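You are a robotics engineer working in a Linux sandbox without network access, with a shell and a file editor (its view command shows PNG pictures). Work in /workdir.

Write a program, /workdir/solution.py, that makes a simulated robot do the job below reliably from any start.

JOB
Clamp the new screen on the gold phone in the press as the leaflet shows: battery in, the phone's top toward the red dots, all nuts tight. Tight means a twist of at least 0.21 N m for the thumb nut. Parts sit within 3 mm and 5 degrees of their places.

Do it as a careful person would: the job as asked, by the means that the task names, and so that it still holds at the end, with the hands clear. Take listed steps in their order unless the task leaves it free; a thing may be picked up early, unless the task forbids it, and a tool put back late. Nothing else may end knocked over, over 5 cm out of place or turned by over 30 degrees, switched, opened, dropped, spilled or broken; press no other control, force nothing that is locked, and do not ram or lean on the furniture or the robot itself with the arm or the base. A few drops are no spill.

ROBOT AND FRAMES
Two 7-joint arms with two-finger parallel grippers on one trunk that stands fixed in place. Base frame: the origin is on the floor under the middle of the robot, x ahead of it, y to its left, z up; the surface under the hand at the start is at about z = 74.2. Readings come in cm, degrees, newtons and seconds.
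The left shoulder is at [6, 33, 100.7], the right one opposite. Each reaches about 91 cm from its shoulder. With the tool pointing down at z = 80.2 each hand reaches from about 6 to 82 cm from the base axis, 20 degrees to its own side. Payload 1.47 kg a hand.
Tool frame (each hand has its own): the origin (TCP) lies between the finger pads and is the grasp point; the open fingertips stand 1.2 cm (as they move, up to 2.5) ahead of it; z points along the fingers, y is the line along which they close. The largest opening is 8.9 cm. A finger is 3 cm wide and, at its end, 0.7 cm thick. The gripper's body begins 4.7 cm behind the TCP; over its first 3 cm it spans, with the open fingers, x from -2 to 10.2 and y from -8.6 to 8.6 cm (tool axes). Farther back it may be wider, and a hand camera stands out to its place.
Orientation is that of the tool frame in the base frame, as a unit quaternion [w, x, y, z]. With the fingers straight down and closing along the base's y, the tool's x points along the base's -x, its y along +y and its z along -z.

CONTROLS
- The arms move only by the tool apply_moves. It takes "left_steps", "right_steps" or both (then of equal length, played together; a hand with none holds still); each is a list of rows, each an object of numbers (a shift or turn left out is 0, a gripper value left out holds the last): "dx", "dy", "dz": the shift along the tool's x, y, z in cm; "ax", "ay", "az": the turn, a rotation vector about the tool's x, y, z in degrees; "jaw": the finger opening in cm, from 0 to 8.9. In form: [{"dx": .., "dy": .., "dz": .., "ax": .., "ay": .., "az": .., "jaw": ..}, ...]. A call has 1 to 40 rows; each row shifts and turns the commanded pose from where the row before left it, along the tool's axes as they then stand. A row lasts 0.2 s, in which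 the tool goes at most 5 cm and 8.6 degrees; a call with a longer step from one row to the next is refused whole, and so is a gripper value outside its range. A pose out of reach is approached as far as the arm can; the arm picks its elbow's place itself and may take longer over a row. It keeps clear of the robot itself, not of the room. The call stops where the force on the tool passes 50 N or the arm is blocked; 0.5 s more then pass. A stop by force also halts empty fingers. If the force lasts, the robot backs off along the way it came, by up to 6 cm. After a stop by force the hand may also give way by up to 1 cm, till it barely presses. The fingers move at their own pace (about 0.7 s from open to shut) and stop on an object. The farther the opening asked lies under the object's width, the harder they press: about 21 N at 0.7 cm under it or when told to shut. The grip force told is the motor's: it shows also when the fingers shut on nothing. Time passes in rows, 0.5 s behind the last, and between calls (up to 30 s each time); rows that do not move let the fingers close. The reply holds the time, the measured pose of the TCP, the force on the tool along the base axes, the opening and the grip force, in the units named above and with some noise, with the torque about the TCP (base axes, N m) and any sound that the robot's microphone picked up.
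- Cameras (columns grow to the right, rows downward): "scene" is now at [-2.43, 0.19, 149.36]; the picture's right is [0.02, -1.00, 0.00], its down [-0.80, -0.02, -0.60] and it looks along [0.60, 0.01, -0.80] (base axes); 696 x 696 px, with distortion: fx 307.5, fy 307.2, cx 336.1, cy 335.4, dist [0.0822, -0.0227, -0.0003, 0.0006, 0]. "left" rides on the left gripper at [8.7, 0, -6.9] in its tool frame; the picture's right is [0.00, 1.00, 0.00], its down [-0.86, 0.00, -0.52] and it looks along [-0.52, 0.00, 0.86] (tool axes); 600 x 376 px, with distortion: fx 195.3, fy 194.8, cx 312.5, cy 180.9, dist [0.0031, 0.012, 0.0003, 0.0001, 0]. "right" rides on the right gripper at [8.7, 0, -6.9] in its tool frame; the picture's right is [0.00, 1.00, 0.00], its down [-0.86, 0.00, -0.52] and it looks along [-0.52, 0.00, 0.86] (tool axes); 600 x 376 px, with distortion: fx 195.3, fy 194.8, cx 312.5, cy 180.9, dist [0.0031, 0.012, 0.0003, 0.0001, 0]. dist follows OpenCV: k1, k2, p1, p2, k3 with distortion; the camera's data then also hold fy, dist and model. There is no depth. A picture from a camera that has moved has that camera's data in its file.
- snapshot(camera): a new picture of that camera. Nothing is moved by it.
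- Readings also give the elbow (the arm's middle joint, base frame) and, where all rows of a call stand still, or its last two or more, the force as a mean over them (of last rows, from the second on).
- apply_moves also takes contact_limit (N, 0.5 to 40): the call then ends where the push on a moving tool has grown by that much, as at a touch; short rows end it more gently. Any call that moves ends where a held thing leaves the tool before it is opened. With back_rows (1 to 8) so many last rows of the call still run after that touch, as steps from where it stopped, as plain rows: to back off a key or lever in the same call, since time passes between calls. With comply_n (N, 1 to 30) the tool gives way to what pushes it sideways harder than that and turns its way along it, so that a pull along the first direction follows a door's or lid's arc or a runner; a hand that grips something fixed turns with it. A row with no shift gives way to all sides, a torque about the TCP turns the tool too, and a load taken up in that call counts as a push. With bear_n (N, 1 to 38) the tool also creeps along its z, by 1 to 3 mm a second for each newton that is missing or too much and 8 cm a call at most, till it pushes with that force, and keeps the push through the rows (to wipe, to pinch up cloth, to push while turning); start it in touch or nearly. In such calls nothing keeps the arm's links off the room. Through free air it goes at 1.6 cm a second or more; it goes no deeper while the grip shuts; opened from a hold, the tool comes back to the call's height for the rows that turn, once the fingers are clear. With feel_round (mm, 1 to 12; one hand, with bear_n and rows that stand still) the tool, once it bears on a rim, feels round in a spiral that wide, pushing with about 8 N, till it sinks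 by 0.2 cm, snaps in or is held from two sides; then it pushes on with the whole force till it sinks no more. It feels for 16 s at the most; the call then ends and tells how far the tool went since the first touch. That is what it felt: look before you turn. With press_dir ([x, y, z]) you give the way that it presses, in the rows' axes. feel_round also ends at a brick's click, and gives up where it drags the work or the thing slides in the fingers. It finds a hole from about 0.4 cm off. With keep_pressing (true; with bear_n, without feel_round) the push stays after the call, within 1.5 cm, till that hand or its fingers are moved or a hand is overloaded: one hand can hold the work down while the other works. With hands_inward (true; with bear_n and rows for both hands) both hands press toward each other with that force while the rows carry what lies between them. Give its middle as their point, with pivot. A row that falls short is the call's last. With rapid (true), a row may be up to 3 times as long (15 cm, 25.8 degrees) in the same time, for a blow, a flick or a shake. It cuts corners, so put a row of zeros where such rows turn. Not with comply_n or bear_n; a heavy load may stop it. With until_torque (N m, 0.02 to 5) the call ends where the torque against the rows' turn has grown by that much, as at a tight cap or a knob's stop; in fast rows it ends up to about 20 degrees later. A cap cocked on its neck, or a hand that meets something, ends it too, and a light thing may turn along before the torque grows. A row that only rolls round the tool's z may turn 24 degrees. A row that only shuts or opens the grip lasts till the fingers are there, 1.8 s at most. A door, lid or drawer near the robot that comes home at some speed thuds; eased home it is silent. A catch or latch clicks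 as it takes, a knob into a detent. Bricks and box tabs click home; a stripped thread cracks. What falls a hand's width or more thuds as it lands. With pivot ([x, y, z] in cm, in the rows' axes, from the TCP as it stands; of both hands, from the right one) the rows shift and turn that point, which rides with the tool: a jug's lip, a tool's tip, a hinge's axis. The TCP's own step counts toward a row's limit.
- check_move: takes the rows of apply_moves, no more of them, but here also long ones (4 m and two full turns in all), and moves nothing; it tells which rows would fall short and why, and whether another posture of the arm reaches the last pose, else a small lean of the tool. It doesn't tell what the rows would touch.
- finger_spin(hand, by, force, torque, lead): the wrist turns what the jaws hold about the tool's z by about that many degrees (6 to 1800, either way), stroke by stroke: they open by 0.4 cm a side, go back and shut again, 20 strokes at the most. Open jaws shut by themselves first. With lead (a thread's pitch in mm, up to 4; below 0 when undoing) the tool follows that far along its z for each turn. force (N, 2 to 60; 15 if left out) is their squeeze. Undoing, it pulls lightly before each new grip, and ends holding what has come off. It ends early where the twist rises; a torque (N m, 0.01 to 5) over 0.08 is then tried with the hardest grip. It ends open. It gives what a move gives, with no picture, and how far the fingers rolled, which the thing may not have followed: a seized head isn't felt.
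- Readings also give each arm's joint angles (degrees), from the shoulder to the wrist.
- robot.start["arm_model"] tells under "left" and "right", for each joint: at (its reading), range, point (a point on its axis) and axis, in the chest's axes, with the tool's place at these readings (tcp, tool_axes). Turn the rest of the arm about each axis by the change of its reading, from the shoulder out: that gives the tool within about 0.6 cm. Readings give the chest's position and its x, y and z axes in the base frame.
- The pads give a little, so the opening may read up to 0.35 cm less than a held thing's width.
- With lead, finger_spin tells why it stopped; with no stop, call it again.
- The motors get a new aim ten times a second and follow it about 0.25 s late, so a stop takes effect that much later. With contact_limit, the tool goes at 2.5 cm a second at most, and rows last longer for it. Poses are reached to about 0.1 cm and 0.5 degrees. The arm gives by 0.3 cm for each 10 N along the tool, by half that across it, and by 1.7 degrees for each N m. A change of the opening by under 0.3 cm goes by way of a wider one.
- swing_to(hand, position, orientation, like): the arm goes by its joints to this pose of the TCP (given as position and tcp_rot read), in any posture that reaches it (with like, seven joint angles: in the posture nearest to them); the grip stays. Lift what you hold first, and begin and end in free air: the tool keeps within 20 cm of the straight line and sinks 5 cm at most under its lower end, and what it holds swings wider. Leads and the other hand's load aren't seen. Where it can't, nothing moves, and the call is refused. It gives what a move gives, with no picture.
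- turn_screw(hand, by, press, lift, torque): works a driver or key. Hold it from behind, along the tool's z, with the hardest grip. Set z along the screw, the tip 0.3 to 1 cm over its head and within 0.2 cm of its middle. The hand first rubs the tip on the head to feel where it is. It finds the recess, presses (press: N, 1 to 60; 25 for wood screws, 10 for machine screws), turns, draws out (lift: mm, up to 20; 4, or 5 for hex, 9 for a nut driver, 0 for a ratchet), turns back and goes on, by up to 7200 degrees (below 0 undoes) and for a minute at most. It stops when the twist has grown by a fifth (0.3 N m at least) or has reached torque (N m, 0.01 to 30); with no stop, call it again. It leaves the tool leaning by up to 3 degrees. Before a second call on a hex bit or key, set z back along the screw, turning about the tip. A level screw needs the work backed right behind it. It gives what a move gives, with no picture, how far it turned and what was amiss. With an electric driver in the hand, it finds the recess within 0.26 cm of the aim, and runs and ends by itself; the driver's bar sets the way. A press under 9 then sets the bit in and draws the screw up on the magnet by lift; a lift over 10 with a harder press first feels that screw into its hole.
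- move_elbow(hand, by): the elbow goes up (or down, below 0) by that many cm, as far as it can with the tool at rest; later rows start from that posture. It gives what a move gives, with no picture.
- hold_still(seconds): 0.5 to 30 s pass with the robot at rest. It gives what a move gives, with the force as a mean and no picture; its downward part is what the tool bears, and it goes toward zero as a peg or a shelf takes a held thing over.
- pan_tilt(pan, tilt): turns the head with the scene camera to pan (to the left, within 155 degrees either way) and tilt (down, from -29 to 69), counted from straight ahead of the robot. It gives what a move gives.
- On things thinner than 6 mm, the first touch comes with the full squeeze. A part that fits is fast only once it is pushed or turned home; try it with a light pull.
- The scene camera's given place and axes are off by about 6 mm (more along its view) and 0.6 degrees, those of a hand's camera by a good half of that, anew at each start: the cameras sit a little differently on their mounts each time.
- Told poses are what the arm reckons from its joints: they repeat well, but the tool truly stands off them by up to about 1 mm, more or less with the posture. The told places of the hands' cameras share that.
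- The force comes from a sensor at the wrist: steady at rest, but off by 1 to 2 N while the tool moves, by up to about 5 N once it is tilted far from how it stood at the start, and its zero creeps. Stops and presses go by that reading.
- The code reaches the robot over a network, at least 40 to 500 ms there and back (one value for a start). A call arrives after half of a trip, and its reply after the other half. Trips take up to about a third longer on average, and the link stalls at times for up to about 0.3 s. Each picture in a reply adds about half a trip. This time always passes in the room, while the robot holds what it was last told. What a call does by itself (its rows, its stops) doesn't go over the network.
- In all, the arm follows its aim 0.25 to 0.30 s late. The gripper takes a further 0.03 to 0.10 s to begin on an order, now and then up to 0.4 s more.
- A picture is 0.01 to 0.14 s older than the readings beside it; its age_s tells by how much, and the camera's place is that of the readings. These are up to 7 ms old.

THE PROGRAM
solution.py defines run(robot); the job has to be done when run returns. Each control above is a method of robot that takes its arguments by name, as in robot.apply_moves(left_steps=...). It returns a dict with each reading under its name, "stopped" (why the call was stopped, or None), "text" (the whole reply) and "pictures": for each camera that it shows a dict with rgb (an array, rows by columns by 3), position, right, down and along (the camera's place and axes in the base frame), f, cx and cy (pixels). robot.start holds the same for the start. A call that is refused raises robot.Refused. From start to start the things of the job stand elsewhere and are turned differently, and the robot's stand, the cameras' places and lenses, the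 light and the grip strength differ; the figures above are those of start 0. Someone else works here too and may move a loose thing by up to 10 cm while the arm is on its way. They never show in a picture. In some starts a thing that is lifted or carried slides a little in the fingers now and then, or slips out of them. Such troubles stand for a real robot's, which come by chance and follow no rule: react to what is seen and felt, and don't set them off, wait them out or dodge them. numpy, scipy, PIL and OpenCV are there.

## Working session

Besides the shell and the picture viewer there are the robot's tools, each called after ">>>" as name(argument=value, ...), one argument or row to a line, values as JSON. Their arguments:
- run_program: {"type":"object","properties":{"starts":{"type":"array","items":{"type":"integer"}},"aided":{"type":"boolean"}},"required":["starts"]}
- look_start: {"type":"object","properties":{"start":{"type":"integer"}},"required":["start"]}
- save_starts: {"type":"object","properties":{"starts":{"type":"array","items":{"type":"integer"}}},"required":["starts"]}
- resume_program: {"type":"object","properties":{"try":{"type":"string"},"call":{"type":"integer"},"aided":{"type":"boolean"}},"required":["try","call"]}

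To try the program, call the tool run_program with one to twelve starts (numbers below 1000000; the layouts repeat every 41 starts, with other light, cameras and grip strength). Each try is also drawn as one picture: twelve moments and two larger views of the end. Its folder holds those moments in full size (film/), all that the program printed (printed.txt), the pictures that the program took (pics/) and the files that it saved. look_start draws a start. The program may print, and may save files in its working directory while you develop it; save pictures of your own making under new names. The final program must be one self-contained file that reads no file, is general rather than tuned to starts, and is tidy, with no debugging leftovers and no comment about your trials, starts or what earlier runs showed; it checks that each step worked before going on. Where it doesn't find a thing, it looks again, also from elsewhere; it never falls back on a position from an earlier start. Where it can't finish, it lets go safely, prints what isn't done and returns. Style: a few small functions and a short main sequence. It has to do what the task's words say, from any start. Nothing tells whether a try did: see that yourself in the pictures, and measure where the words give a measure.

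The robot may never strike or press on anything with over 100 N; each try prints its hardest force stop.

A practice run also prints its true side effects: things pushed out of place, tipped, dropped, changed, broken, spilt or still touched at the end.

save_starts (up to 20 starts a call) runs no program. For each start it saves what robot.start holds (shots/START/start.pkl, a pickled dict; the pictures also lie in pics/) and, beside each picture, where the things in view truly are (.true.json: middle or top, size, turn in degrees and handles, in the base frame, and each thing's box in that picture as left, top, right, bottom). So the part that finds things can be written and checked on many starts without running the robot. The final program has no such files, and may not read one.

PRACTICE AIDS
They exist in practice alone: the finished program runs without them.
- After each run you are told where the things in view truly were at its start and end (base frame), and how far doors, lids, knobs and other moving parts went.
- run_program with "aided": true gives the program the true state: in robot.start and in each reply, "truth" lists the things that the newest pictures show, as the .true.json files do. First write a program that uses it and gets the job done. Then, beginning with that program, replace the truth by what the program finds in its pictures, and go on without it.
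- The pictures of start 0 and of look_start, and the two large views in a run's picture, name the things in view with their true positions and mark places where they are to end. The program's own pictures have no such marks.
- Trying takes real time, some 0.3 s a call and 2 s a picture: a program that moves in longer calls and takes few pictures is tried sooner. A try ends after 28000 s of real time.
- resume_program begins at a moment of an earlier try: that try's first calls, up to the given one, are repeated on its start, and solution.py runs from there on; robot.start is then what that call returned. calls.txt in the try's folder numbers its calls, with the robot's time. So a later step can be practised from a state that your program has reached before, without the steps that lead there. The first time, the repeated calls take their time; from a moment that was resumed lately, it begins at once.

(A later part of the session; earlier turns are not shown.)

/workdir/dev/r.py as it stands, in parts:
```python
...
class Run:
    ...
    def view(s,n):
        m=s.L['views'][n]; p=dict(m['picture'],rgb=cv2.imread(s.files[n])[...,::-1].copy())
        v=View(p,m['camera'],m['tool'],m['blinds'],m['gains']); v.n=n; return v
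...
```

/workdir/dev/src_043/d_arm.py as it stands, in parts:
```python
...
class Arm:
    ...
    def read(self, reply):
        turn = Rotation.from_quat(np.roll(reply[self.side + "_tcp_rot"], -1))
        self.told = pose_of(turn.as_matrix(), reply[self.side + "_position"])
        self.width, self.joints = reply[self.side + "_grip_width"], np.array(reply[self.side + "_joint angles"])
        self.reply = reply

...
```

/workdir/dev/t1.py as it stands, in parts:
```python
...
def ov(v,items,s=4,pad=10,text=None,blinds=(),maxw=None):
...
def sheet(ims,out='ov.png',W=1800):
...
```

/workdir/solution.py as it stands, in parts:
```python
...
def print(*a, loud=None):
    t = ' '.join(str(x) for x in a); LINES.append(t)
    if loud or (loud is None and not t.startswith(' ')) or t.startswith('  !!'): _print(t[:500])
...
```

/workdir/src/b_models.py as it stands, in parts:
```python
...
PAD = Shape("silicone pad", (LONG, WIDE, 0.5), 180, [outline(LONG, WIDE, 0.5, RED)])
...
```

```bash
cd /workdir && for s in 61 66 67; do echo == $s; grep -n -B6 -A8 "does not sit right" runs/044_start$s/log.txt | cut -c1-200 | head -40; done; echo; grep -l "pad does not sit right" runs/*/printed.txt | tr '\n' ' '; cat dev/r.py
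```

```text
== 61
181-  inserted [ 0.08 -0.06  2.19  0.03  0.73]
182-    #153 t256 l let_go/jaw [ 0.07 -0.06  2.19  0.02  0.83] w6.6 g0.1 F[-0.2, -0.6, 0.3] T[0.08, -0.03, -0.02]
183-    #154 t257 l let_go/move/follow [ 0.05 -0.03  3.9   0.03  0.77] w6.6 g0.0 F[-0.3, -0.7, 0.2] T[0.1, -0.03, -0.02]
184-    #155 t258 l check_seat/move/follow [0.05 0.   6.86 0.02 0.83] w6.6 g0.0 F[-0.2, -0.4, 0.0] T[0.06, -0.02, -0.01]
185-    fit press_in [156] press q0.68 [ 0.03  0.    0.02 -0.02] d[0.03 0.   0.02] [-0. -0. -0.]
186-    best check_seat [156] silicone pad q0.97 [ 0.3  -0.01  0.65 -0.15  0.33] d[ 0.27 -0.02  0.14] [-0.3  0.  -0.1]
187:Trying again: the silicone pad does not sit right
188-    #157 t260 l rise_to/move/follow [ 0.13  0.02 10.01  0.02  0.81] w6.6 g0.0 F[-0.2, -0.2, 0.0] T[0.03, -0.03, -0.01]
189-    #158 t261 l look_for/look_over/jaw [0.12 0.02 9.98 0.02 0.81] w8.88 g0.0 F[-0.2, -0.5, 0.2] T[0.07, -0.02, -0.01]
190-    #159 t263 l look_over/travel/follow [-3.71 -5.   15.06 -0.13 19.7 ] w8.88 g0.0 F[-0.4, -0.5, 0.2] T[0.06, -0.04, 0.02]
191-    #161 t265 l look_over/travel/follow [-3.68  5.05 15.08  0.07 19.92] w8.88 g0.0 F[-0.3, -0.5, 0.5] T[0.06, -0.03, 0.02]
192- found silicone pad [-0.01 -0.02  0.41 -0.12  0.  ] 0.99 call 162
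193- == step 3 phone call 162 t 265/131 real 417
194-  plan phone [-8.09 27.26  0.62 -2.85] left yaw 0 tilt 0 open 7.4399999999999995 -> [0.  0.  1.1 0. ] True
195-    #163 t270 l take/jaw [-3.68  5.05 15.04  0.05 19.81] w7.39 g0.1 F[-0.3, -0.6, 0.3] T[0.07, -0.02, 0.02]
== 66
178-  inserted [-0.04 -0.11  2.16 -0.04  0.83]
179-    #151 t288 l let_go/jaw [-0.04 -0.11  2.16 -0.04  0.87] w6.6 g0.1 F[0.0, 0.0, 0.2] T[-0.01, 0.02, -0.01]
180-    #152 t289 l let_go/move/follow [-0.03 -0.02  3.88 -0.04  0.83] w6.6 g0.1 F[0.1, -0.1, 0.0] T[0.01, 0.02, 0.0]
181-    #153 t290 l check_seat/move/follow [-0.03 -0.05  6.87 -0.04  0.83] w6.6 g0.2 F[0.1, 0.0, -0.2] T[0.0, 0.06, -0.01]
182-    fit press_in [154] press q0.63 [ 0.01 -0.02 -0.03 -0.  ] d[ 0.01 -0.02 -0.03] [-0. -0. -0.]
183-    best check_seat [154] silicone pad q0.97 [ 0.32 -0.09  0.57 -0.11  0.2 ] d[ 0.31 -0.06  0.1 ] [ 0.1 -0.2 -0.1]
184:Trying again: the silicone pad does not sit right
185-    #155 t292 l rise_to/move/follow [-0.02 -0.03 10.02 -0.04  0.83] w6.6 g0.1 F[0.1, 0.1, 0.1] T[-0.02, 0.01, 0.01]
186-    #156 t294 l look_for/look_over/jaw [-0.   -0.04 10.04 -0.04  0.83] w8.88 g0.0 F[0.0, 0.0, 0.1] T[0.01, 0.02, 0.0]
187-    #157 t296 l look_over/travel/follow [-3.64 -5.01 15.09  0.14 20.04] w8.88 g0.0 F[0.0, -0.1, 0.2] T[0.0, 0.02, -0.01]
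188-    #158 t297 l swing_totravel/straighten/swing [-3.6  -4.99 15.05  0.22 20.17] w8.88 g0.0 F[0.7, 0.8, 0.0] T[-0.04, 0.06, -0.01]
189-    #160 t300 l look_over/travel/follow [-3.83  4.85 15.01 -0.3  19.81] w8.88 g0.1 F[-0.1, 0.1, 0.0] T[-0.01, 0.01, -0.01]
190- found silicone pad [-0.05 -0.08  0.4   0.01  0.  ] 0.91 call 161
191- == step 3 phone call 161 t 300/253 real 444
192-  plan phone [-13.48  29.16   0.62 -17.58] left yaw 0 tilt 0 open 7.4399999999999995 -> [0.  0.  1.1 0. ] True
== 67
171-  inserted [0.06 0.05 2.18 0.49 0.36]
172-    #144 t278 l let_go/jaw [0.06 0.05 2.18 0.49 0.36] w6.61 g0.1 F[0.3, 0.2, 0.0] T[-0.02, 0.05, -0.01]
173-    #145 t279 l let_go/move/follow [0.06 0.06 3.86 0.49 0.36] w6.61 g0.1 F[0.0, 0.1, -0.4] T[0.0, 0.01, -0.01]
174-    #146 t280 l check_seat/move/follow [-0.02  0.04  6.92  0.49  0.34] w6.61 g0.1 F[-0.1, -0.1, -0.4] T[0.02, 0.0, -0.01]
175-    fit press_in [147] press q0.66 [ 0.05 -0.01  0.    0.  ] d[ 0.05 -0.01  0.  ] [-0. -0.  0.]
176-    best check_seat [147] silicone pad q0.97 [ 0.35 -0.01  0.6   0.22  0.29] d[ 0.3  -0.01  0.1 ] [-0.2  0.2  0.2]
177:Trying again: the silicone pad does not sit right
178-    #148 t282 l rise_to/move/follow [0.03 0.02 9.95 0.49 0.36] w6.61 g0.1 F[-0.1, 0.1, -0.4] T[0.0, -0.01, -0.01]
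179-    #149 t284 l look_for/look_over/jaw [0.06 0.   9.98 0.49 0.46] w8.89 g0.1 F[0.0, 0.0, -0.2] T[0.01, 0.01, -0.01]
180-    #150 t286 l look_over/travel/follow [-3.7  -4.98 15.    0.01 20.15] w8.89 g0.0 F[0.2, 0.1, -0.2] T[-0.01, 0.02, -0.02]
181-    #152 t288 l look_over/travel/follow [-3.8   5.   14.95 -0.21 20.04] w8.89 g0.0 F[0.1, -0.2, -0.7] T[0.03, 0.0, -0.01]
182- found silicone pad [ 0.16 -0.    0.62  0.29  0.  ] 1.0 call 153
183- == step 3 phone call 153 t 288/210 real 440
184-  plan phone [-8.26 24.95  0.66  1.88] left yaw 0 tilt 0 open 7.4399999999999995 -> [0.  0.  1.1 0. ] True
185-    #154 t294 l take/jaw [-3.71  4.98 14.97 -0.09 20.04] w7.38 g0.0 F[-0.2, 0.0, 0.0] T[0.0, -0.03, -0.02]

runs/038_start51/printed.txt runs/041_start87/printed.txt runs/044_start61/printed.txt runs/044_start66/printed.txt runs/044_start67/printed.txt """helpers on a run's log"""
exec(open('dev/t1.py').read())
BY={sh.name:sh for sh in [*NEEDED,PRESS,LEAFLET_CORNER,*sum(TIPPED.values(),())]}
class Run:
    def __init__(s,n):
        n,*k=str(n).split('_'); s.d=glob.glob(f'runs/{int(n):03d}_start'+(k[0] if k else '*'))[0]; s.L=pickle.load(open(s.d+'/log.pkl','rb')); s.fits=s.L['fits']
        s.files=sorted((f for f in glob.glob(s.d+'/pics/*.png') if not os.path.basename(f).startswith('000_')),key=lambda f:int(os.path.basename(f).split('_')[0]))
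        s.files=dict(zip(sorted(s.L['views']),s.files[-len(s.L['views']):]))
    def view(s,n):
        m=s.L['views'][n]; p=dict(m['picture'],rgb=cv2.imread(s.files[n])[...,::-1].copy())
        v=View(p,m['camera'],m['tool'],m['blinds'],m['gains']); v.n=n; return v
    def calls(s,a,b):
        for c in s.L['calls']:
            if a<=c[0]<=b: print(c[1])
if __name__=='__main__' and len(sys.argv)>2 and sys.argv[0].endswith('/r.py'):
    R=Run(sys.argv[1]); what=sys.argv[2]; a=sys.argv[3:]
    if what=='calls': R.calls(int(a[0]),int(a[1]))
    if what=='pics':
        ims=[]
        for n in a:
            im=R.view(int(n)).picture['rgb'][...,::-1].copy(); cv2.putText(im,n,(4,368),0,.5,(255,0,255)); ims.append(im)
        if len(ims)<=2: ims=[cv2.resize(i,None,fx=1.5*(3-len(ims)),fy=1.5*(3-len(ims)),interpolation=cv2.INTER_CUBIC) for i in ims]
        sheet(ims)
    if what=='fits':
        lo,hi=int(a[0]),int(a[1]); who=a[2].split(',') if len(a)>2 else None; size=int(a[3]) if len(a)>3 else 360
        sheet([ov(R.view(f['views'][-1]),[(BY[f['shape']],f['pose'])],maxw=size,text=f"{f['views'][-1]} {f['who']} {f['q']:.2f}",blinds=list(f['blinds']))
               for f in R.fits if lo<=f['views'][-1]<=hi and (not who or f['who'] in who)])
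```

View /workdir/runs/044_start67/film.png

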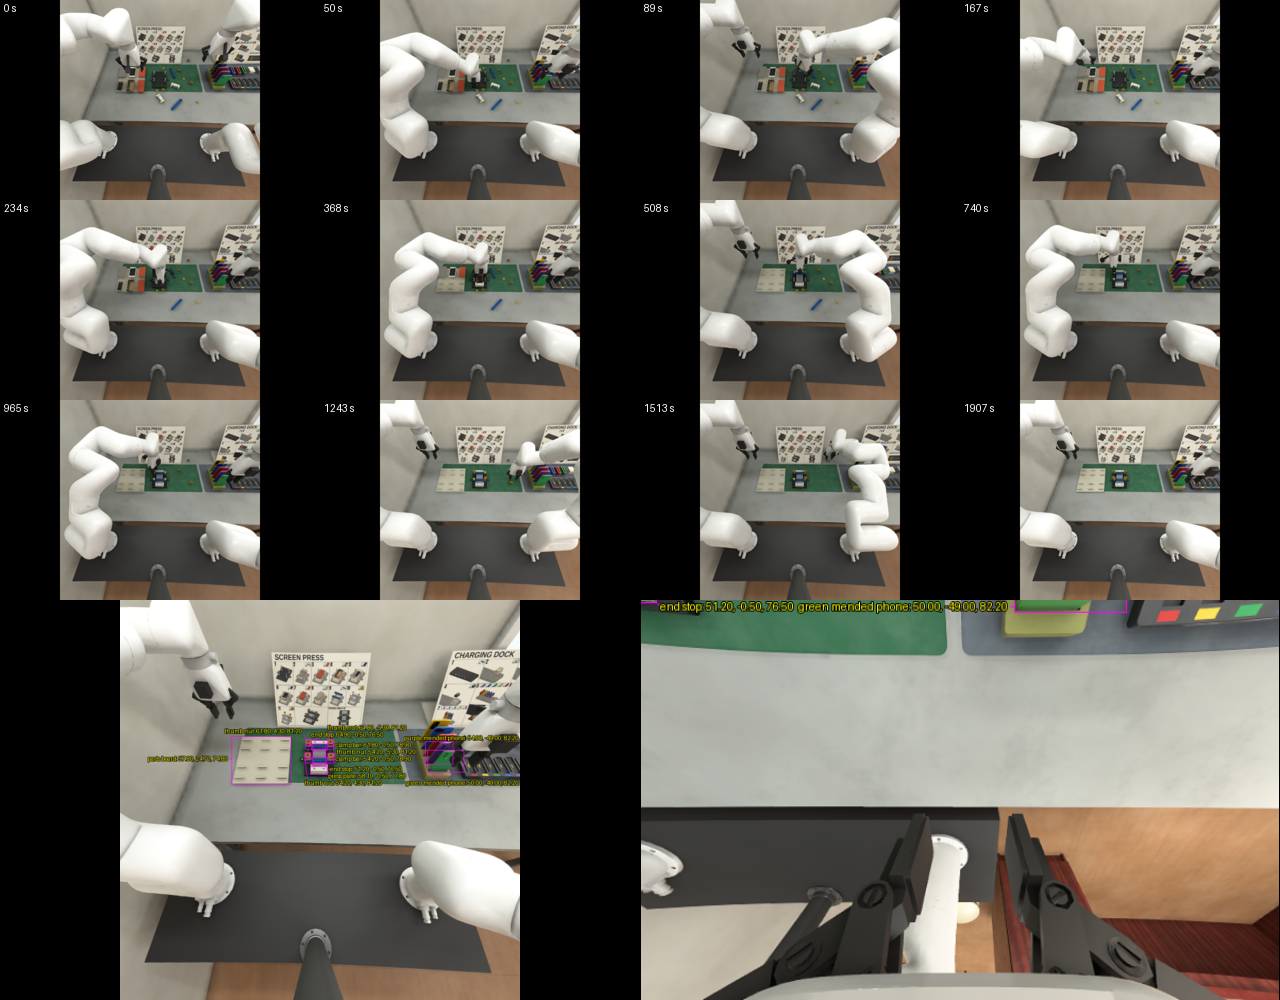

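```bash
cd /workdir && cat dev/t1.py | head -40; cat > dev/t21.py <<'EOF'
import sys; sys.argv=['x']
exec(open('dev/r.py').read())
ims=[]
for r,n in (('44_61',156),('44_66',154),('44_67',147)):
    R=Run(r); f=[f for f in R.fits if f['who']=='check_seat' and f['views'][-1]==n][-1]
    ims.append(ov(R.view(n),[(PAD,f['pose'])],maxw=520,text=r,blinds=list(f['blinds'])))
sheet(ims)
EOF
python dev/t21.py; grep -h "check_seat.*silicone pad" runs/04[14]*/log.txt | awk 'NR%2==1' | cut -c1-140
```

```text
import pickle,json,time,sys,glob,os
for f in sorted(glob.glob('src/*.py')): exec(compile(open(f).read(),f,'exec'))
np.set_printoptions(precision=2,suppress=True,linewidth=170)
C=pickle.load(open('dev/cal0.pkl','rb'))
def fixof(h):
    c=C[h][4:]; return pose_of(Rotation.from_rotvec(c[3:]).as_matrix(),c[:3])
def V(f):
    r=pickle.load(open(f+'.pkl','rb')); h,p=list(r['pictures'].items())[0]
    O=inv(frame(*C[h][:3],np.degrees(C[h][3])))
    cam=pose_of(np.column_stack([p[a] for a in ('right','down','along')]),p['position'])
    tool=O@pose_of(Rotation.from_quat(np.roll(r[h+'_tcp_rot'],-1)).as_matrix(),r[h+'_position'])
    return View(p,O@cam@fixof(h),tool,carry_boxes(tool,hand_boxes(round(r[h+'_grip_width'],1))[:-1]),white_balance(p['rgb']))
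def ov(v,items,s=4,pad=10,text=None,blinds=(),maxw=None):
    uv=[];ok=[]
    for sh,T in items:
        P=carry(T,sh.points); te=v.camera[:3,3]-P
        P=P[SHOWS[sh.sides,1*(te@(T[:3,:3]@sh.up)>0),1*((te*(sh.normals@T[:3,:3].T)).sum(1)>0)]]
        uv.append(v.project(P)); ok.append(v.shows(P,blinds))
    uv=np.vstack(uv); ok=np.concatenate(ok); x0,y0=np.clip(uv.min(0)-pad,0,[590,366]).astype(int); x1,y1=np.clip(uv.max(0)+pad,[x0+5,y0+5],[600,376]).astype(int)
    if maxw: s=min(8,maxw/max(x1-x0,y1-y0))
    im=cv2.resize(v.picture['rgb'][y0:y1,x0:x1,::-1],None,fx=s,fy=s,interpolation=cv2.INTER_CUBIC).copy()
    for (u,w),k in zip(uv,ok): cv2.circle(im,(int((u-x0+.5)*s),int((w-y0+.5)*s)),1,(255,0,255) if k else (255,255,0),-1)
    if text: cv2.putText(im,text,(2,12),0,.45,(0,0,0),3); cv2.putText(im,text,(2,12),0,.45,(0,255,255),1)
    return im
def sheet(ims,out='ov.png',W=1800):
    rows=[[]]
    for im in ims:
        if sum(i.shape[1] for i in rows[-1])+im.shape[1]>W: rows.append([])
        rows[-1].append(im[:,:W])
    R=[]
    for r in rows:
        if not r: continue
        H=max(i.shape[0] for i in r); c=np.zeros((H,W,3),np.uint8); x=0
        for i in r: c[:i.shape[0],x:x+i.shape[1]]=i; x+=i.shape[1]
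        R.append(c)
    cv2.imwrite(out,np.vstack(R))
def show(T): return np.r_[T[:3,3],yaw_of(T),lean_of(T)]
class Fake:
    def __init__(s,i=0): s.start=pickle.load(open(f'shots/{i}/start.pkl','rb'))
    fit check_seat [185] silicone pad q0.90 [0.09 0.05 0.55 0.06] d[0.1  0.06 0.06] [0.5 0.1 0.1]
    fit check_seat [151] silicone pad q0.97 [ 0.15  0.02  0.64 -0.19] d[0.14 0.03 0.11] [-0.5  0.  -0.2]
    fit check_seat [157] silicone pad q0.97 [ 0.2  -0.05  0.66 -0.17] d[ 0.16 -0.01  0.06] [ 0.   0.2 -0.2]
    fit check_seat [157] silicone pad q0.93 [ 0.21  0.03  0.61 -0.01] d[0.24 0.03 0.1 ] [ 0.8 -0.  -0. ]
    fit check_seat [154] silicone pad q0.93 [ 0.14 -0.05  0.62  0.03] d[ 0.13 -0.04  0.12] [ 0.6 -0.   0.1]
    fit check_seat [166] silicone pad q0.93 [ 0.26 -0.05  0.62  0.07] d[ 0.29 -0.04  0.13] [-0.2 -0.3  0.1]
    fit check_seat [191] silicone pad q0.93 [0.15 0.05 0.63 0.16] d[0.12 0.05 0.14] [-0.1  0.2  0.2]
    fit check_seat [166] silicone pad q0.93 [ 0.17 -0.01  0.59 -0.02] d[ 0.15 -0.01  0.07] [ 0.1  0.3 -0. ]
    fit check_seat [149] silicone pad q0.93 [ 0.16 -0.02  0.59  0.12] d[0.2  0.01 0.07] [0.4 0.1 0.1]
    fit check_seat [153] silicone pad q0.93 [ 0.2  -0.05  0.61 -0.01] d[ 0.19 -0.    0.12] [-0.1  0.   0. ]
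    fit check_seat [153] silicone pad q0.97 [ 0.13 -0.04  0.56  0.21] d[ 0.14 -0.02  0.07] [-0.4  0.1  0.2]
    fit check_seat [146] silicone pad q0.97 [ 0.24  0.03  0.65 -0.23] d[0.21 0.06 0.14] [ 0.1 -0.2 -0.2]
    best check_seat [176] silicone pad q0.93 [ 0.19 -0.01  0.54 -0.04  0.2 ] d[ 0.2  -0.06  0.1 ] [-0.2  0.   0. ]
    best check_seat [167] silicone pad q0.97 [ 0.1  -0.02  0.6   0.04  0.15] d[ 0.12 -0.03  0.08] [0.1 0.1 0. ]
    best check_seat [156] silicone pad q0.97 [ 0.3  -0.01  0.65 -0.15  0.33] d[ 0.27 -0.02  0.14] [-0.3  0.  -0.1]
    best check_seat [174] silicone pad q0.97 [ 0.15 -0.01  0.52 -0.15  0.48] d[ 0.15 -0.01  0.03] [ 0.1  0.5 -0.2]
    best check_seat [187] silicone pad q0.97 [ 0.12 -0.02  0.56  0.49  0.44] d[0.17 0.02 0.05] [-0.4  0.2  0.4]
    best check_seat [153] silicone pad q0.97 [ 0.13 -0.03  0.53 -0.1   0.34] d[0.14 0.   0.03] [ 0.3  0.  -0.1]
    best check_seat [154] silicone pad q0.97 [ 0.32 -0.09  0.57 -0.11  0.2 ] d[ 0.31 -0.06  0.1 ] [ 0.1 -0.2 -0.1]
    best check_seat [147] silicone pad q0.97 [ 0.35 -0.01  0.6   0.22  0.29] d[ 0.3  -0.01  0.1 ] [-0.2  0.2  0.2]
    best check_seat [166] silicone pad q0.90 [ 0.19 -0.04  0.59 -0.02  0.48] d[ 0.16 -0.02  0.12] [ 0.5 -0.1  0. ]
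    best check_seat [147] silicone pad q0.97 [ 0.15 -0.04  0.64 -0.26  0.88] d[ 0.14 -0.02  0.1 ] [-0.9 -0.1 -0.3]
```

View /workdir/ov.png

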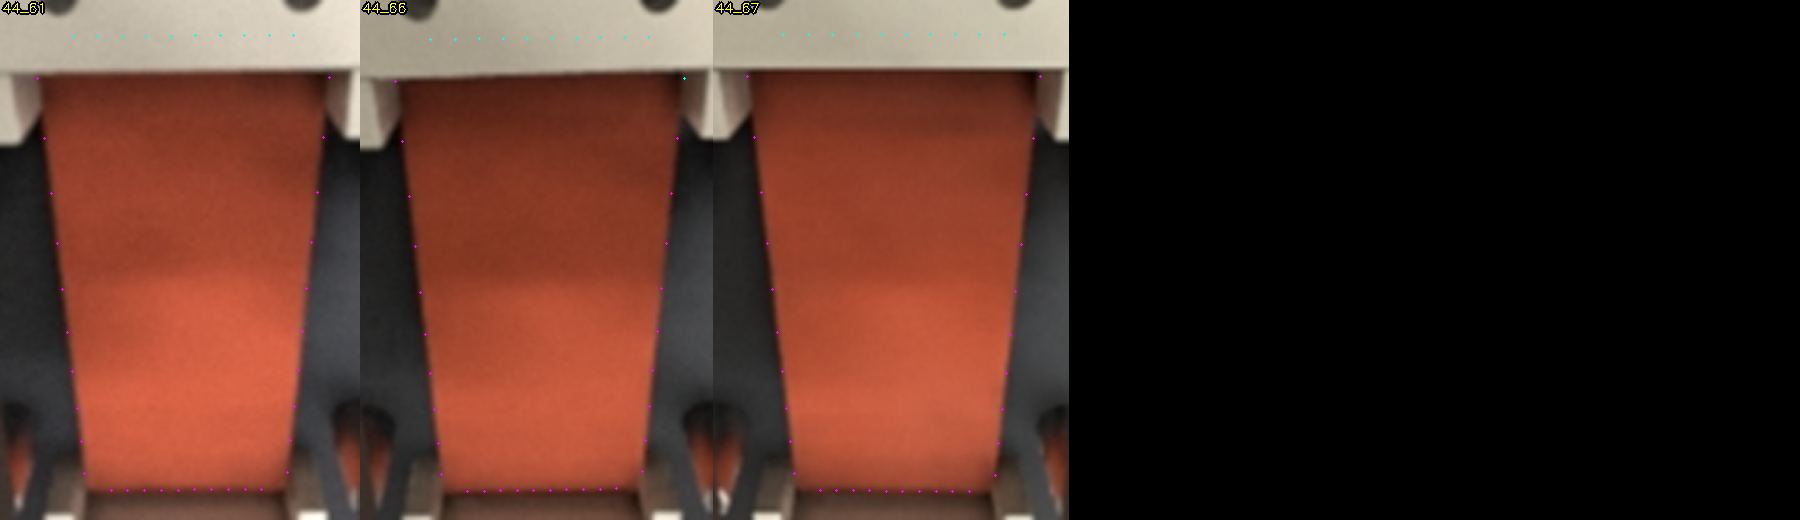

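```bash
cd /workdir && cp -r src dev/src_045 && python dev/build.py final && cp solution.py dev/final_045.py && awk 'length>120' solution.py | wc -l && python -m pyflakes solution.py 2>/dev/null; python -c "import ast;ast.parse(open('solution.py').read());print('ok')"; grep -nE "open\(|pickle|truth|print\(|imwrite|start [0-9]" solution.py; grep -n "#" solution.py
```

```text
1423 lines
0
ok
1374:            print("Trying again:", trouble)
1407:            print(f"The {arm.side} hand is not back:", trouble)
1422:        print(f"The job is not done: {trouble}. Not yet in place: {', '.join(missing)}.")
20:# ---------------------------------------------------------------- poses and boxes
115:# ---------------------------------------------------------------- what the things look like
117:# Colour mixes that fall across an edge from its inside to its outside; ANY stands for any change of colour.
121:# An edge lies on the top face; on its rim, which stands out on the sides far from the camera; on the bottom's rim,
122:# which does so on the near sides; or it bounds a shiny side. It shows by whether the top and that side are in view.
289:# ---------------------------------------------------------------- seeing
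440:# ---------------------------------------------------------------- the arms
671:# ---------------------------------------------------------------- getting about the bench
773:# ---------------------------------------------------------------- finding the press and the parts
945:# ---------------------------------------------------------------- choosing a grip
947:# For each shape: (direction of the tool's x, place on the part, width, depth of the fingertips, cost).
960:# (tilt of the hand, how far the pads' middle lies beside the part)
1096:# ---------------------------------------------------------------- taking and placing
1255:# ---------------------------------------------------------------- finishing and checking a step
```

>>> run_program(
  starts=[65,32,33,34,35,36,37,38,39,40],
)

```text
start 65: the program ran to its end; ended at 1224 s after 496 calls; force stops 0; side effects: none; picture: runs/045_start65/film.png
truly, at the start (base frame, cm): end stop middle [57.6, -19.0, 75.3], turned 144.0 degrees; end stop middle [50.0, 10.1, 75.1], turned 130.0 degrees; silicone pad middle [57.3, 23.1, 75.7], turned -67.0 degrees; silicone pad middle [72.1, 29.3, 75.7], turned -67.0 degrees; open phone middle [53.9, 31.4, 75.7], turned -67.0 degrees; flat battery pack middle [50.4, 39.7, 75.6], turned -67.0 degrees; new screen middle [68.6, 37.6, 75.6], turned -67.0 degrees; press plate middle [65.1, 45.9, 75.9], turned -67.0 degrees; clamp bar middle [66.1, -10.8, 74.8], turned 99.0 degrees; clamp bar middle [82.3, 7.4, 74.8], turned 49.0 degrees; rubber buffer middle [83.1, -16.1, 74.7], turned 45.0 degrees; rubber buffer middle [51.7, -11.0, 74.5], turned 102.0 degrees; rubber buffer middle [53.5, -29.4, 74.5], turned 168.0 degrees; rubber buffer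 middle [69.2, -30.8, 74.7], turned -161.0 degrees; thumb nut middle [58.7, -5.1, 74.9], turned 173.0 degrees; thumb nut middle [72.9, -16.2, 74.9], turned 147.0 degrees
truly, at the end (base frame, cm): end stop middle [61.1, 9.5, 76.5], turned 90.0 degrees; end stop middle [74.9, 9.5, 76.5], turned -90.0 degrees; silicone pad middle [68.0, 9.5, 77.1], turned -90.0 degrees; press plate middle [68.0, 9.5, 77.8], turned -90.0 degrees; clamp bar middle [64.3, 9.4, 78.9], turned -90.0 degrees; clamp bar middle [71.7, 9.4, 78.9], turned 90.0 degrees; rubber buffer middle [64.3, 4.8, 80.0], turned 125.0 degrees; rubber buffer middle [71.7, 14.3, 80.0], turned 99.0 degrees; rubber buffer middle [53.5, -29.4, 74.5], turned 168.0 degrees; rubber buffer middle [69.2, -30.8, 74.7], turned -161.0 degrees; thumb nut middle [58.7, -5.1, 74.9], turned 173.0 degrees; thumb nut middle [72.9, -16.2, 74.9], turned 147.0 degrees; thumb nut middle [74.6, -2.0, 74.9], turned 173.0 degrees; thumb nut middle [69.9, -23.4, 74.9], turned 81.0 degrees; green mended phone middle [60.0, -39.0, 82.2], turned -180.0 degrees; purple mended phone middle [64.0, -39.0, 82.2], turned -180.0 degrees
Trying again: the end stop is not where it was seen
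Trying again: no grip reaches the rubber buffer
Trying again: no grip reaches the rubber buffer
Trying again: no grip reaches the rubber buffer
Trying again: no grip reaches the rubber buffer
Trying again: no grip reaches the rubber buffer
Trying again: no grip reaches the rubber buffer
Trying again: no grip reaches the rubber buffer
Trying again: no grip reaches the rubber buffer
Trying again: no grip reaches the rubber buffer
Trying again: no grip reaches the rubber buffer
Trying again: no grip reaches the rubber buffer
Trying again: no grip reaches the rubber buffer
The job is not done: the rubber buffer is not in place. Not yet in place: rubber buffer, rubber buffer, thumb nut, thumb nut, thumb nut, thumb nut.

start 32: the program ran to its end; ended at 1708 s after 641 calls; force stops 0; side effects: none; picture: runs/045_start32/film.png
truly, at the start (base frame, cm): end stop middle [51.7, -5.9, 75.3], turned -3.0 degrees; end stop middle [70.3, 8.3, 75.3], turned 109.0 degrees; silicone pad middle [49.9, 27.8, 75.7], turned -90.0 degrees; silicone pad middle [65.9, 27.8, 75.7], turned -90.0 degrees; open phone middle [49.9, 36.8, 75.8], turned -90.0 degrees; flat battery pack middle [49.9, 45.8, 75.6], turned -90.0 degrees; new screen middle [65.9, 36.8, 75.6], turned -90.0 degrees; press plate middle [65.9, 45.8, 75.9], turned -90.0 degrees; clamp bar middle [66.7, -18.0, 74.8], turned -42.0 degrees; clamp bar middle [40.6, 3.3, 74.7], turned -12.0 degrees; rubber buffer middle [44.6, 20.9, 74.6], turned -30.0 degrees; rubber buffer middle [54.0, -28.4, 74.6], turned -39.0 degrees; rubber buffer middle [46.2, -21.9, 74.7], turned -35.0 degrees; rubber buffer middle [66.3, -5.6, 74.7], turned -41.0 degrees; thumb nut middle [39.4, -18.4, 74.7], turned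 151.0 degrees; thumb nut middle [69.2, -28.6, 74.9], turned -49.0 degrees
truly, at the end (base frame, cm): end stop middle [51.1, 9.5, 76.5], turned 90.0 degrees; end stop middle [64.9, 9.5, 76.5], turned -90.0 degrees; press plate middle [58.1, 9.5, 77.8], turned -90.0 degrees; clamp bar middle [54.3, 9.6, 78.9], turned 90.0 degrees; clamp bar middle [61.7, 9.6, 78.9], turned 90.0 degrees; rubber buffer middle [61.8, 14.3, 80.0], turned -31.0 degrees; rubber buffer middle [54.2, 14.2, 80.0], turned -24.0 degrees; rubber buffer middle [61.8, 4.8, 80.0], turned -37.0 degrees; rubber buffer middle [54.1, 4.7, 80.0], turned -43.0 degrees; thumb nut middle [61.8, 4.7, 81.2], turned -139.0 degrees; thumb nut middle [54.2, 14.3, 81.2], turned 55.0 degrees; thumb nut middle [54.2, 4.7, 81.2], turned -10.0 degrees; thumb nut middle [61.8, 14.3, 81.2], turned 121.0 degrees; green mended phone middle [50.0, -39.0, 82.2], turned -180.0 degrees; parts board middle [57.9, 36.8, 74.8], turned -90.0 degrees; purple mended phone middle [54.0, -39.0, 82.2], turned -180.0 degrees
Trying again: the thumb nut has moved in the fingers

start 33: the program ran to its end; ended at 1805 s after 651 calls; force stops 0; side effects: none; picture: runs/045_start33/film.png
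truly, at the start (base frame, cm): end stop middle [41.0, 14.7, 75.1], turned -88.0 degrees; end stop middle [49.4, -18.3, 75.3], turned 17.0 degrees; silicone pad middle [47.5, 30.1, 75.7], turned -82.0 degrees; silicone pad middle [63.3, 32.3, 75.7], turned -82.0 degrees; open phone middle [46.2, 39.0, 75.7], turned -82.0 degrees; flat battery pack middle [44.9, 47.9, 75.6], turned -82.0 degrees; new screen middle [62.0, 41.3, 75.6], turned -82.0 degrees; press plate middle [60.8, 50.2, 76.0], turned -82.0 degrees; clamp bar middle [46.6, 0.0, 74.8], turned 57.0 degrees; clamp bar middle [64.3, -17.6, 74.8], turned -7.0 degrees; rubber buffer middle [67.7, 6.8, 74.7], turned 134.0 degrees; rubber buffer middle [84.5, -12.1, 74.5], turned -62.0 degrees; rubber buffer middle [61.2, -7.1, 74.7], turned -77.0 degrees; rubber buffer middle [71.6, -0.1, 74.7], turned 174.0 degrees; thumb nut middle [65.1, -0.8, 74.9], turned -80.0 degrees; thumb nut middle [68.7, 16.3, 74.9], turned -117.0 degrees
truly, at the end (base frame, cm): end stop middle [64.9, 14.5, 76.5], turned -90.0 degrees; end stop middle [51.1, 14.5, 76.5], turned 90.0 degrees; press plate middle [58.0, 14.4, 77.8], turned -90.0 degrees; clamp bar middle [61.9, 14.4, 78.9], turned -90.0 degrees; clamp bar middle [54.3, 14.5, 78.9], turned 90.0 degrees; rubber buffer middle [54.3, 19.3, 80.0], turned 13.0 degrees; rubber buffer middle [54.3, 9.7, 80.0], turned -77.0 degrees; rubber buffer middle [61.8, 9.7, 80.0], turned 174.0 degrees; thumb nut middle [54.2, 9.7, 81.2], turned 6.0 degrees; thumb nut middle [61.8, 19.3, 81.2], turned -72.0 degrees; thumb nut middle [61.8, 9.7, 81.2], turned -173.0 degrees; thumb nut middle [54.2, 19.3, 81.2], turned 166.0 degrees; green mended phone middle [50.0, -34.0, 82.2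], turned -180.0 degrees; parts board middle [54.1, 40.1, 74.8], turned -82.0 degrees; purple mended phone middle [54.0, -34.0, 82.2], turned -180.0 degrees; red mended phone middle [58.0, -34.0, 82.2], turned -180.0 degrees
Trying again: the end stop is not where it was seen

start 34: the program ran to its end; ended at 1607 s after 659 calls; force stops 0; side effects: none; picture: runs/045_start34/film.png
truly, at the start (base frame, cm): end stop middle [62.4, -12.0, 75.3], turned -65.0 degrees; end stop middle [71.6, -2.2, 75.3], turned -7.0 degrees; silicone pad middle [55.4, 25.6, 75.8], turned -79.0 degrees; silicone pad middle [71.2, 28.5, 75.7], turned -79.0 degrees; open phone middle [53.8, 34.4, 75.8], turned -79.0 degrees; flat battery pack middle [52.2, 43.2, 75.6], turned -79.0 degrees; new screen middle [69.5, 37.3, 75.6], turned -79.0 degrees; press plate middle [67.9, 46.2, 75.9], turned -79.0 degrees; clamp bar middle [48.6, 12.7, 74.7], turned 126.0 degrees; clamp bar middle [80.4, -20.2, 74.8], turned -173.0 degrees; rubber buffer middle [73.6, 15.9, 74.7], turned -61.0 degrees; rubber buffer middle [52.9, -20.5, 74.7], turned 131.0 degrees; rubber buffer middle [48.4, -28.0, 74.5], turned -52.0 degrees; rubber buffer middle [72.4, -29.6, 74.7], turned 21.0 degrees; thumb nut middle [70.6, -12.8, 74.9], turned 124.0 degrees; thumb nut middle [67.9, -21.9, 74.9], turned 101.0 degrees
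truly, at the end (base frame, cm): end stop middle [56.1, 9.5, 76.5], turned 90.0 degrees; end stop middle [69.9, 9.5, 76.5], turned -90.0 degrees; press plate middle [63.0, 9.5, 77.8], turned -90.0 degrees; clamp bar middle [66.9, 9.5, 78.9], turned 90.0 degrees; clamp bar middle [59.2, 9.6, 78.9], turned -90.0 degrees; rubber buffer middle [59.3, 4.7, 80.0], turned 144.0 degrees; rubber buffer middle [59.2, 14.3, 80.0], turned -115.0 degrees; thumb nut middle [59.2, 4.7, 81.2], turned -166.0 degrees; thumb nut middle [66.8, 4.7, 81.2], turned -141.0 degrees; thumb nut middle [66.8, 14.3, 81.2], turned -124.0 degrees; thumb nut middle [59.2, 14.3, 81.2], turned -94.0 degrees; green mended phone middle [55.0, -39.0, 82.2], turned -180.0 degrees; parts board middle [61.7, 35.9, 74.8], turned -79.0 degrees; purple mended phone middle [59.0, -39.0, 82.2], turned -180.0 degrees; red mended phone middle [63.0, -39.0, 82.2], turned -180.0 degrees; blue mended phone middle [67.0, -39.0, 82.2], turned -180.0 degrees

start 35: the program ran to its end; ended at 1571 s after 639 calls; force stops 0; side effects: none; picture: runs/045_start35/film.png
truly, at the start (base frame, cm): end stop middle [34.2, 0.1, 75.1], turned -168.0 degrees; end stop middle [44.0, -20.3, 75.3], turned 58.0 degrees; silicone pad middle [48.3, 18.3, 75.7], turned -71.0 degrees; silicone pad middle [63.4, 23.6, 75.7], turned -71.0 degrees; open phone middle [45.3, 26.7, 75.8], turned -71.0 degrees; flat battery pack middle [42.3, 35.2, 75.6], turned -71.0 degrees; new screen middle [60.4, 32.1, 75.6], turned -71.0 degrees; press plate middle [57.4, 40.5, 75.9], turned -71.0 degrees; clamp bar middle [58.6, -8.3, 74.8], turned -19.0 degrees; clamp bar middle [50.2, -32.2, 74.8], turned 10.0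 degrees; rubber buffer middle [67.3, -14.0, 74.7], turned 74.0 degrees; rubber buffer middle [42.6, -0.5, 74.5], turned -159.0 degrees; rubber buffer middle [78.5, -19.0, 74.6], turned 105.0 degrees; rubber buffer middle [45.2, 10.4, 74.7], turned 56.0 degrees; thumb nut middle [72.4, -14.2, 74.9], turned 143.0 degrees; thumb nut middle [68.2, -4.2, 74.9], turned -54.0 degrees
truly, at the end (base frame, cm): end stop middle [64.9, 4.5, 76.5], turned -90.0 degrees; end stop middle [51.2, 4.5, 76.5], turned 90.0 degrees; press plate middle [58.1, 4.5, 77.8], turned -90.0 degrees; clamp bar middle [61.8, 4.5, 78.9], turned 91.0 degrees; clamp bar middle [54.2, 4.6, 78.9], turned 90.0 degrees; rubber buffer middle [61.8, -0.2, 80.0], turned 77.0 degrees; rubber buffer middle [54.2, -0.2, 80.0], turned -159.0 degrees; rubber buffer middle [61.7, 9.3, 80.0], turned 36.0 degrees; thumb nut middle [54.2, -0.3, 81.2], turned -175.0 degrees; thumb nut middle [61.8, 9.3, 81.2], turned 79.0 degrees; thumb nut middle [54.2, 9.3, 81.2], turned -65.0 degrees; thumb nut middle [61.8, -0.3, 81.2], turned 117.0 degrees; green mended phone middle [50.0, -44.0, 82.2], turned -180.0 degrees; parts board middle [52.9, 29.4, 74.8], turned -71.0 degrees; purple mended phone middle [54.0, -44.0, 82.2], turned -180.0 degrees; red mended phone middle [58.0, -44.0, 82.2], turned -180.0 degrees
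Trying again: the rubber buffer is not where it was seen
Trying again: the rubber buffer has moved in the fingers

start 36: the program ran to its end; ended at 1521 s after 644 calls; force stops 0; side effects: none; picture: runs/045_start36/film.png
truly, at the start (base frame, cm): end stop middle [72.1, 6.1, 75.3], turned 45.0 degrees; end stop middle [44.1, 4.5, 75.3], turned 71.0 degrees; silicone pad middle [46.9, 21.3, 75.7], turned -101.0 degrees; silicone pad middle [62.6, 18.2, 75.7], turned -101.0 degrees; open phone middle [48.7, 30.1, 75.8], turned -101.0 degrees; flat battery pack middle [50.5, 39.0, 75.7], turned -101.0 degrees; new screen middle [64.4, 27.0, 75.6], turned -101.0 degrees; press plate middle [66.2, 35.8, 76.0], turned -101.0 degrees; clamp bar middle [66.6, -13.5, 74.8], turned 69.0 degrees; clamp bar middle [44.8, -21.2, 74.8], turned -19.0 degrees; rubber buffer middle [30.1, -19.6, 74.5], turned -158.0 degrees; rubber buffer middle [45.3, -14.1, 74.7], turned 39.0 degrees; rubber buffer middle [70.0, -24.8, 74.7], turned -13.0 degrees; rubber buffer middle [57.1, -8.9, 74.7], turned 3.0 degrees; thumb nut middle [46.9, -7.5, 74.9], turned 114.0 degrees; thumb nut middle [61.1, -24.4, 74.9], turned 41.0 degrees
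truly, at the end (base frame, cm): end stop middle [64.9, 4.5, 76.5], turned -90.0 degrees; end stop middle [51.2, 4.5, 76.5], turned 90.0 degrees; silicone pad middle [58.1, 4.5, 77.1], turned -90.0 degrees; press plate middle [58.0, 4.5, 77.8], turned -90.0 degrees; clamp bar middle [61.7, 4.6, 78.9], turned 90.0 degrees; clamp bar middle [54.2, 4.5, 78.9], turned 90.0 degrees; rubber buffer middle [54.2, -0.3, 80.0], turned 38.0 degrees; rubber buffer middle [61.8, 9.3, 80.0], turned 0.0 degrees; thumb nut middle [54.2, -0.3, 81.2], turned -176.0 degrees; thumb nut middle [61.8, -0.3, 81.2], turned 144.0 degrees; thumb nut middle [54.2, 9.3, 81.2], turned 129.0 degrees; thumb nut middle [61.8, 9.3, 81.2], turned -18.0 degrees; green mended phone middle [50.0, -44.0, 82.2], turned -180.0 degrees; purple mended phone middle [54.0, -44.0, 82.2], turned -180.0 degrees; parts board middle [56.5, 28.6, 74.8], turned -101.0 degrees; red mended phone middle [58.0, -44.0, 82.2], turned -180.0 degrees
Trying again: the held thing has left the fingers
Trying again: stopped in row 1 (left hand): the held thing left the tool; the commanded pose is now the measured one

start 37: the program ran to its end; ended at 1712 s after 609 calls; force stops 0; side effects: none; picture: runs/045_start37/film.png
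truly, at the start (base frame, cm): end stop middle [36.6, 17.1, 75.1], turned -142.0 degrees; end stop middle [43.4, -7.8, 75.3], turned 0.0 degrees; silicone pad middle [51.6, 19.6, 75.7], turned -88.0 degrees; silicone pad middle [67.6, 20.3, 75.7], turned -88.0 degrees; open phone middle [51.3, 28.6, 75.8], turned -88.0 degrees; flat battery pack middle [50.9, 37.6, 75.7], turned -88.0 degrees; new screen middle [67.3, 29.3, 75.6], turned -88.0 degrees; press plate middle [66.9, 38.2, 76.0], turned -88.0 degrees; clamp bar middle [72.8, 4.0, 74.8], turned -62.0 degrees; clamp bar middle [66.7, -24.5, 74.8], turned 56.0 degrees; rubber buffer middle [43.6, 9.5, 74.5], turned -7.0 degrees; rubber buffer middle [53.4, -7.4, 74.7], turned 165.0 degrees; rubber buffer middle [66.5, -4.9, 74.7], turned 123.0 degrees; rubber buffer middle [43.3, 1.7, 74.5], turned 86.0 degrees; thumb nut middle [52.8, -21.7, 74.9], turned 27.0 degrees; thumb nut middle [39.9, -20.1, 74.7], turned 124.0 degrees
truly, at the end (base frame, cm): end stop middle [51.1, 4.5, 76.5], turned 90.0 degrees; end stop middle [64.9, 4.5, 76.5], turned -90.0 degrees; press plate middle [57.9, 4.5, 77.8], turned -90.0 degrees; clamp bar middle [61.8, 4.5, 78.9], turned -90.0 degrees; clamp bar middle [54.1, 4.6, 78.9], turned 90.0 degrees; rubber buffer middle [54.3, 9.3, 80.0], turned -1.0 degrees; rubber buffer middle [54.2, -0.3, 80.0], turned 168.0 degrees; rubber buffer middle [61.8, 9.3, 80.0], turned 126.0 degrees; rubber buffer middle [61.8, -0.2, 80.0], turned 84.0 degrees; thumb nut middle [54.2, -0.3, 81.2], turned 104.0 degrees; thumb nut middle [54.2, 9.3, 81.2], turned -153.0 degrees; thumb nut middle [61.8, -0.3, 81.2], turned -179.0 degrees; thumb nut middle [61.8, 9.3, 81.2], turned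 -139.0 degrees; green mended phone middle [50.0, -44.0, 82.2], turned -180.0 degrees; parts board middle [59.3, 28.9, 74.8], turned -88.0 degrees; purple mended phone middle [54.0, -44.0, 82.2], turned -180.0 degrees
Trying again: stopped in row 8 (right hand): the held thing left the tool; the commanded pose is now the measured one

start 38: the program ran to its end; ended at 1585 s after 585 calls; force stops 0; side effects: none; picture: runs/045_start38/film.png
truly, at the start (base frame, cm): end stop middle [44.3, 4.3, 75.3], turned 107.0 degrees; end stop middle [52.6, -16.8, 75.3], turned 90.0 degrees; silicone pad middle [52.3, 24.6, 75.7], turned -91.0 degrees; silicone pad middle [68.3, 24.4, 75.7], turned -91.0 degrees; open phone middle [52.4, 33.6, 75.8], turned -91.0 degrees; flat battery pack middle [52.5, 42.6, 75.7], turned -91.0 degrees; new screen middle [68.4, 33.4, 75.6], turned -91.0 degrees; press plate middle [68.5, 42.4, 76.0], turned -91.0 degrees; clamp bar middle [62.8, -25.1, 74.8], turned -36.0 degrees; clamp bar middle [71.1, 11.2, 74.8], turned -63.0 degrees; rubber buffer middle [39.2, -28.5, 74.5], turned 134.0 degrees; rubber buffer middle [62.0, -4.6, 74.7], turned 146.0 degrees; rubber buffer middle [53.5, -6.8, 74.7], turned -38.0 degrees; rubber buffer middle [37.0, -14.6, 74.5], turned -81.0 degrees; thumb nut middle [35.5, -1.0, 74.7], turned -23.0 degrees; thumb nut middle [67.6, -10.0, 74.9], turned -94.0 degrees
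truly, at the end (base frame, cm): end stop middle [64.9, 9.5, 76.5], turned -90.0 degrees; end stop middle [51.1, 9.5, 76.5], turned 90.0 degrees; press plate middle [58.1, 9.5, 77.8], turned -90.0 degrees; clamp bar middle [54.2, 9.6, 78.9], turned 90.0 degrees; clamp bar middle [61.9, 9.5, 78.9], turned -90.0 degrees; rubber buffer middle [54.1, 14.4, 80.0], turned 148.0 degrees; rubber buffer middle [61.9, 14.3, 80.0], turned 145.0 degrees; rubber buffer middle [54.2, 4.6, 80.0], turned -41.0 degrees; rubber buffer middle [61.9, 4.7, 80.0], turned -84.0 degrees; thumb nut middle [54.2, 4.7, 81.2], turned 37.0 degrees; thumb nut middle [61.8, 4.7, 81.2], turned -20.0 degrees; thumb nut middle [61.8, 14.3, 81.2], turned 23.0 degrees; thumb nut middle [54.2, 14.3, 81.2], turned 26.0 degrees; green mended phone middle [50.0, -39.0, 82.2], turned -180.0 degrees; purple mended phone middle [54.0, -39.0, 82.2], turned -180.0 degrees; parts board middle [60.4, 33.5, 74.8], turned -91.0 degrees

start 39: the program ran to its end; ended at 1591 s after 625 calls; force stops 0; side effects: none; picture: runs/045_start39/film.png
truly, at the start (base frame, cm): end stop middle [42.4, -24.0, 75.1], turned -111.0 degrees; end stop middle [43.7, 2.9, 75.3], turned 172.0 degrees; silicone pad middle [54.4, 10.3, 75.7], turned -85.0 degrees; silicone pad middle [70.3, 11.7, 75.7], turned -85.0 degrees; open phone middle [53.5, 19.2, 75.8], turned -85.0 degrees; flat battery pack middle [52.7, 28.2, 75.7], turned -85.0 degrees; new screen middle [69.5, 20.7, 75.6], turned -85.0 degrees; press plate middle [68.6, 29.7, 76.0], turned -85.0 degrees; clamp bar middle [59.3, -27.0, 74.8], turned -76.0 degrees; clamp bar middle [67.3, -17.2, 74.8], turned -7.0 degrees; rubber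 buffer middle [64.8, -36.2, 74.7], turned 22.0 degrees; rubber buffer middle [47.8, -15.9, 74.7], turned 117.0 degrees; rubber buffer middle [42.6, -5.7, 74.5], turned 122.0 degrees; rubber buffer middle [52.5, -34.1, 74.7], turned -56.0 degrees; thumb nut middle [57.1, -39.9, 74.9], turned 71.0 degrees; thumb nut middle [74.1, -10.2, 74.9], turned -158.0 degrees
truly, at the end (base frame, cm): end stop middle [51.1, -5.5, 76.5], turned 90.0 degrees; end stop middle [64.9, -5.5, 76.5], turned -90.0 degrees; press plate middle [58.1, -5.5, 77.8], turned -90.0 degrees; clamp bar middle [54.2, -5.5, 78.9], turned 90.0 degrees; clamp bar middle [61.8, -5.4, 78.9], turned 90.0 degrees; rubber buffer middle [54.1, -10.3, 80.0], turned 121.0 degrees; rubber buffer middle [61.8, -0.8, 80.0], turned 139.0 degrees; rubber buffer middle [61.8, -10.3, 80.0], turned -44.0 degrees; thumb nut middle [54.2, -0.7, 81.2], turned 153.0 degrees; thumb nut middle [54.2, -10.3, 81.2], turned -90.0 degrees; thumb nut middle [61.8, -10.3, 81.2], turned 7.0 degrees; thumb nut middle [61.8, -0.7, 81.2], turned -80.0 degrees; green mended phone middle [50.0, -54.0, 82.2], turned -180.0 degrees; parts board middle [61.5, 20.0, 74.8], turned -85.0 degrees; purple mended phone middle [54.0, -54.0, 82.2], turned -180.0 degrees; red mended phone middle [58.0, -54.0, 82.2], turned -180.0 degrees
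Trying again: the thumb nut is not where it was seen

start 40: the program ran to its end; ended at 1493 s after 600 calls; force stops 0; side effects: none; picture: runs/045_start40/film.png
truly, at the start (base frame, cm): end stop middle [38.0, -27.8, 75.1], turned 164.0 degrees; end stop middle [56.0, -17.9, 75.3], turned -18.0 degrees; silicone pad middle [45.9, 16.6, 75.7], turned -107.0 degrees; silicone pad middle [61.3, 12.0, 75.7], turned -107.0 degrees; open phone middle [48.5, 25.2, 75.8], turned -107.0 degrees; flat battery pack middle [51.1, 33.8, 75.7], turned -107.0 degrees; new screen middle [63.9, 20.6, 75.6], turned -107.0 degrees; press plate middle [66.4, 29.3, 76.0], turned -107.0 degrees; clamp bar middle [77.1, -33.8, 74.8], turned 46.0 degrees; clamp bar middle [44.0, -3.4, 74.7], turned -125.0 degrees; rubber buffer middle [55.2, -33.1, 74.7], turned 19.0 degrees; rubber buffer middle [44.9, -14.0, 74.6], turned -58.0 degrees; rubber buffer middle [51.1, -24.0, 74.7], turned -119.0 degrees; rubber buffer middle [66.8, -33.2, 74.7], turned 91.0 degrees; thumb nut middle [45.1, -37.0, 74.9], turned -150.0 degrees; thumb nut middle [67.9, -17.3, 74.9], turned -120.0 degrees
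truly, at the end (base frame, cm): end stop middle [51.2, -0.5, 76.5], turned 90.0 degrees; end stop middle [64.9, -0.5, 76.5], turned -90.0 degrees; press plate middle [58.0, -0.5, 77.8], turned -90.0 degrees; clamp bar middle [54.2, -0.4, 78.9], turned 91.0 degrees; clamp bar middle [61.8, -0.4, 78.9], turned -89.0 degrees; rubber buffer middle [54.2, 4.4, 80.0], turned 43.0 degrees; rubber buffer middle [61.9, 4.4, 80.0], turned -53.0 degrees; rubber buffer middle [54.2, -5.3, 80.0], turned -56.0 degrees; rubber buffer middle [61.9, -5.3, 80.0], turned 105.0 degrees; thumb nut middle [54.2, 4.3, 81.2], turned -39.0 degrees; thumb nut middle [54.2, -5.3, 81.2], turned -21.0 degrees; thumb nut middle [61.8, 4.3, 81.2], turned -168.0 degrees; thumb nut middle [61.8, -5.3, 81.2], turned 95.0 degrees; green mended phone middle [50.0, -49.0, 82.2], turned -180.0 degrees; purple mended phone middle [54.0, -49.0, 82.2], turned -180.0 degrees; parts board middle [56.2, 22.9, 74.8], turned -107.0 degrees
Trying again: the thumb nut has moved in the fingers
```

>>> save_starts(
  starts=[65],
)

```text
shots/65: start.pkl, pics/000_scene.true.json, pics/000_right.true.json, pics/000_left.true.json
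```

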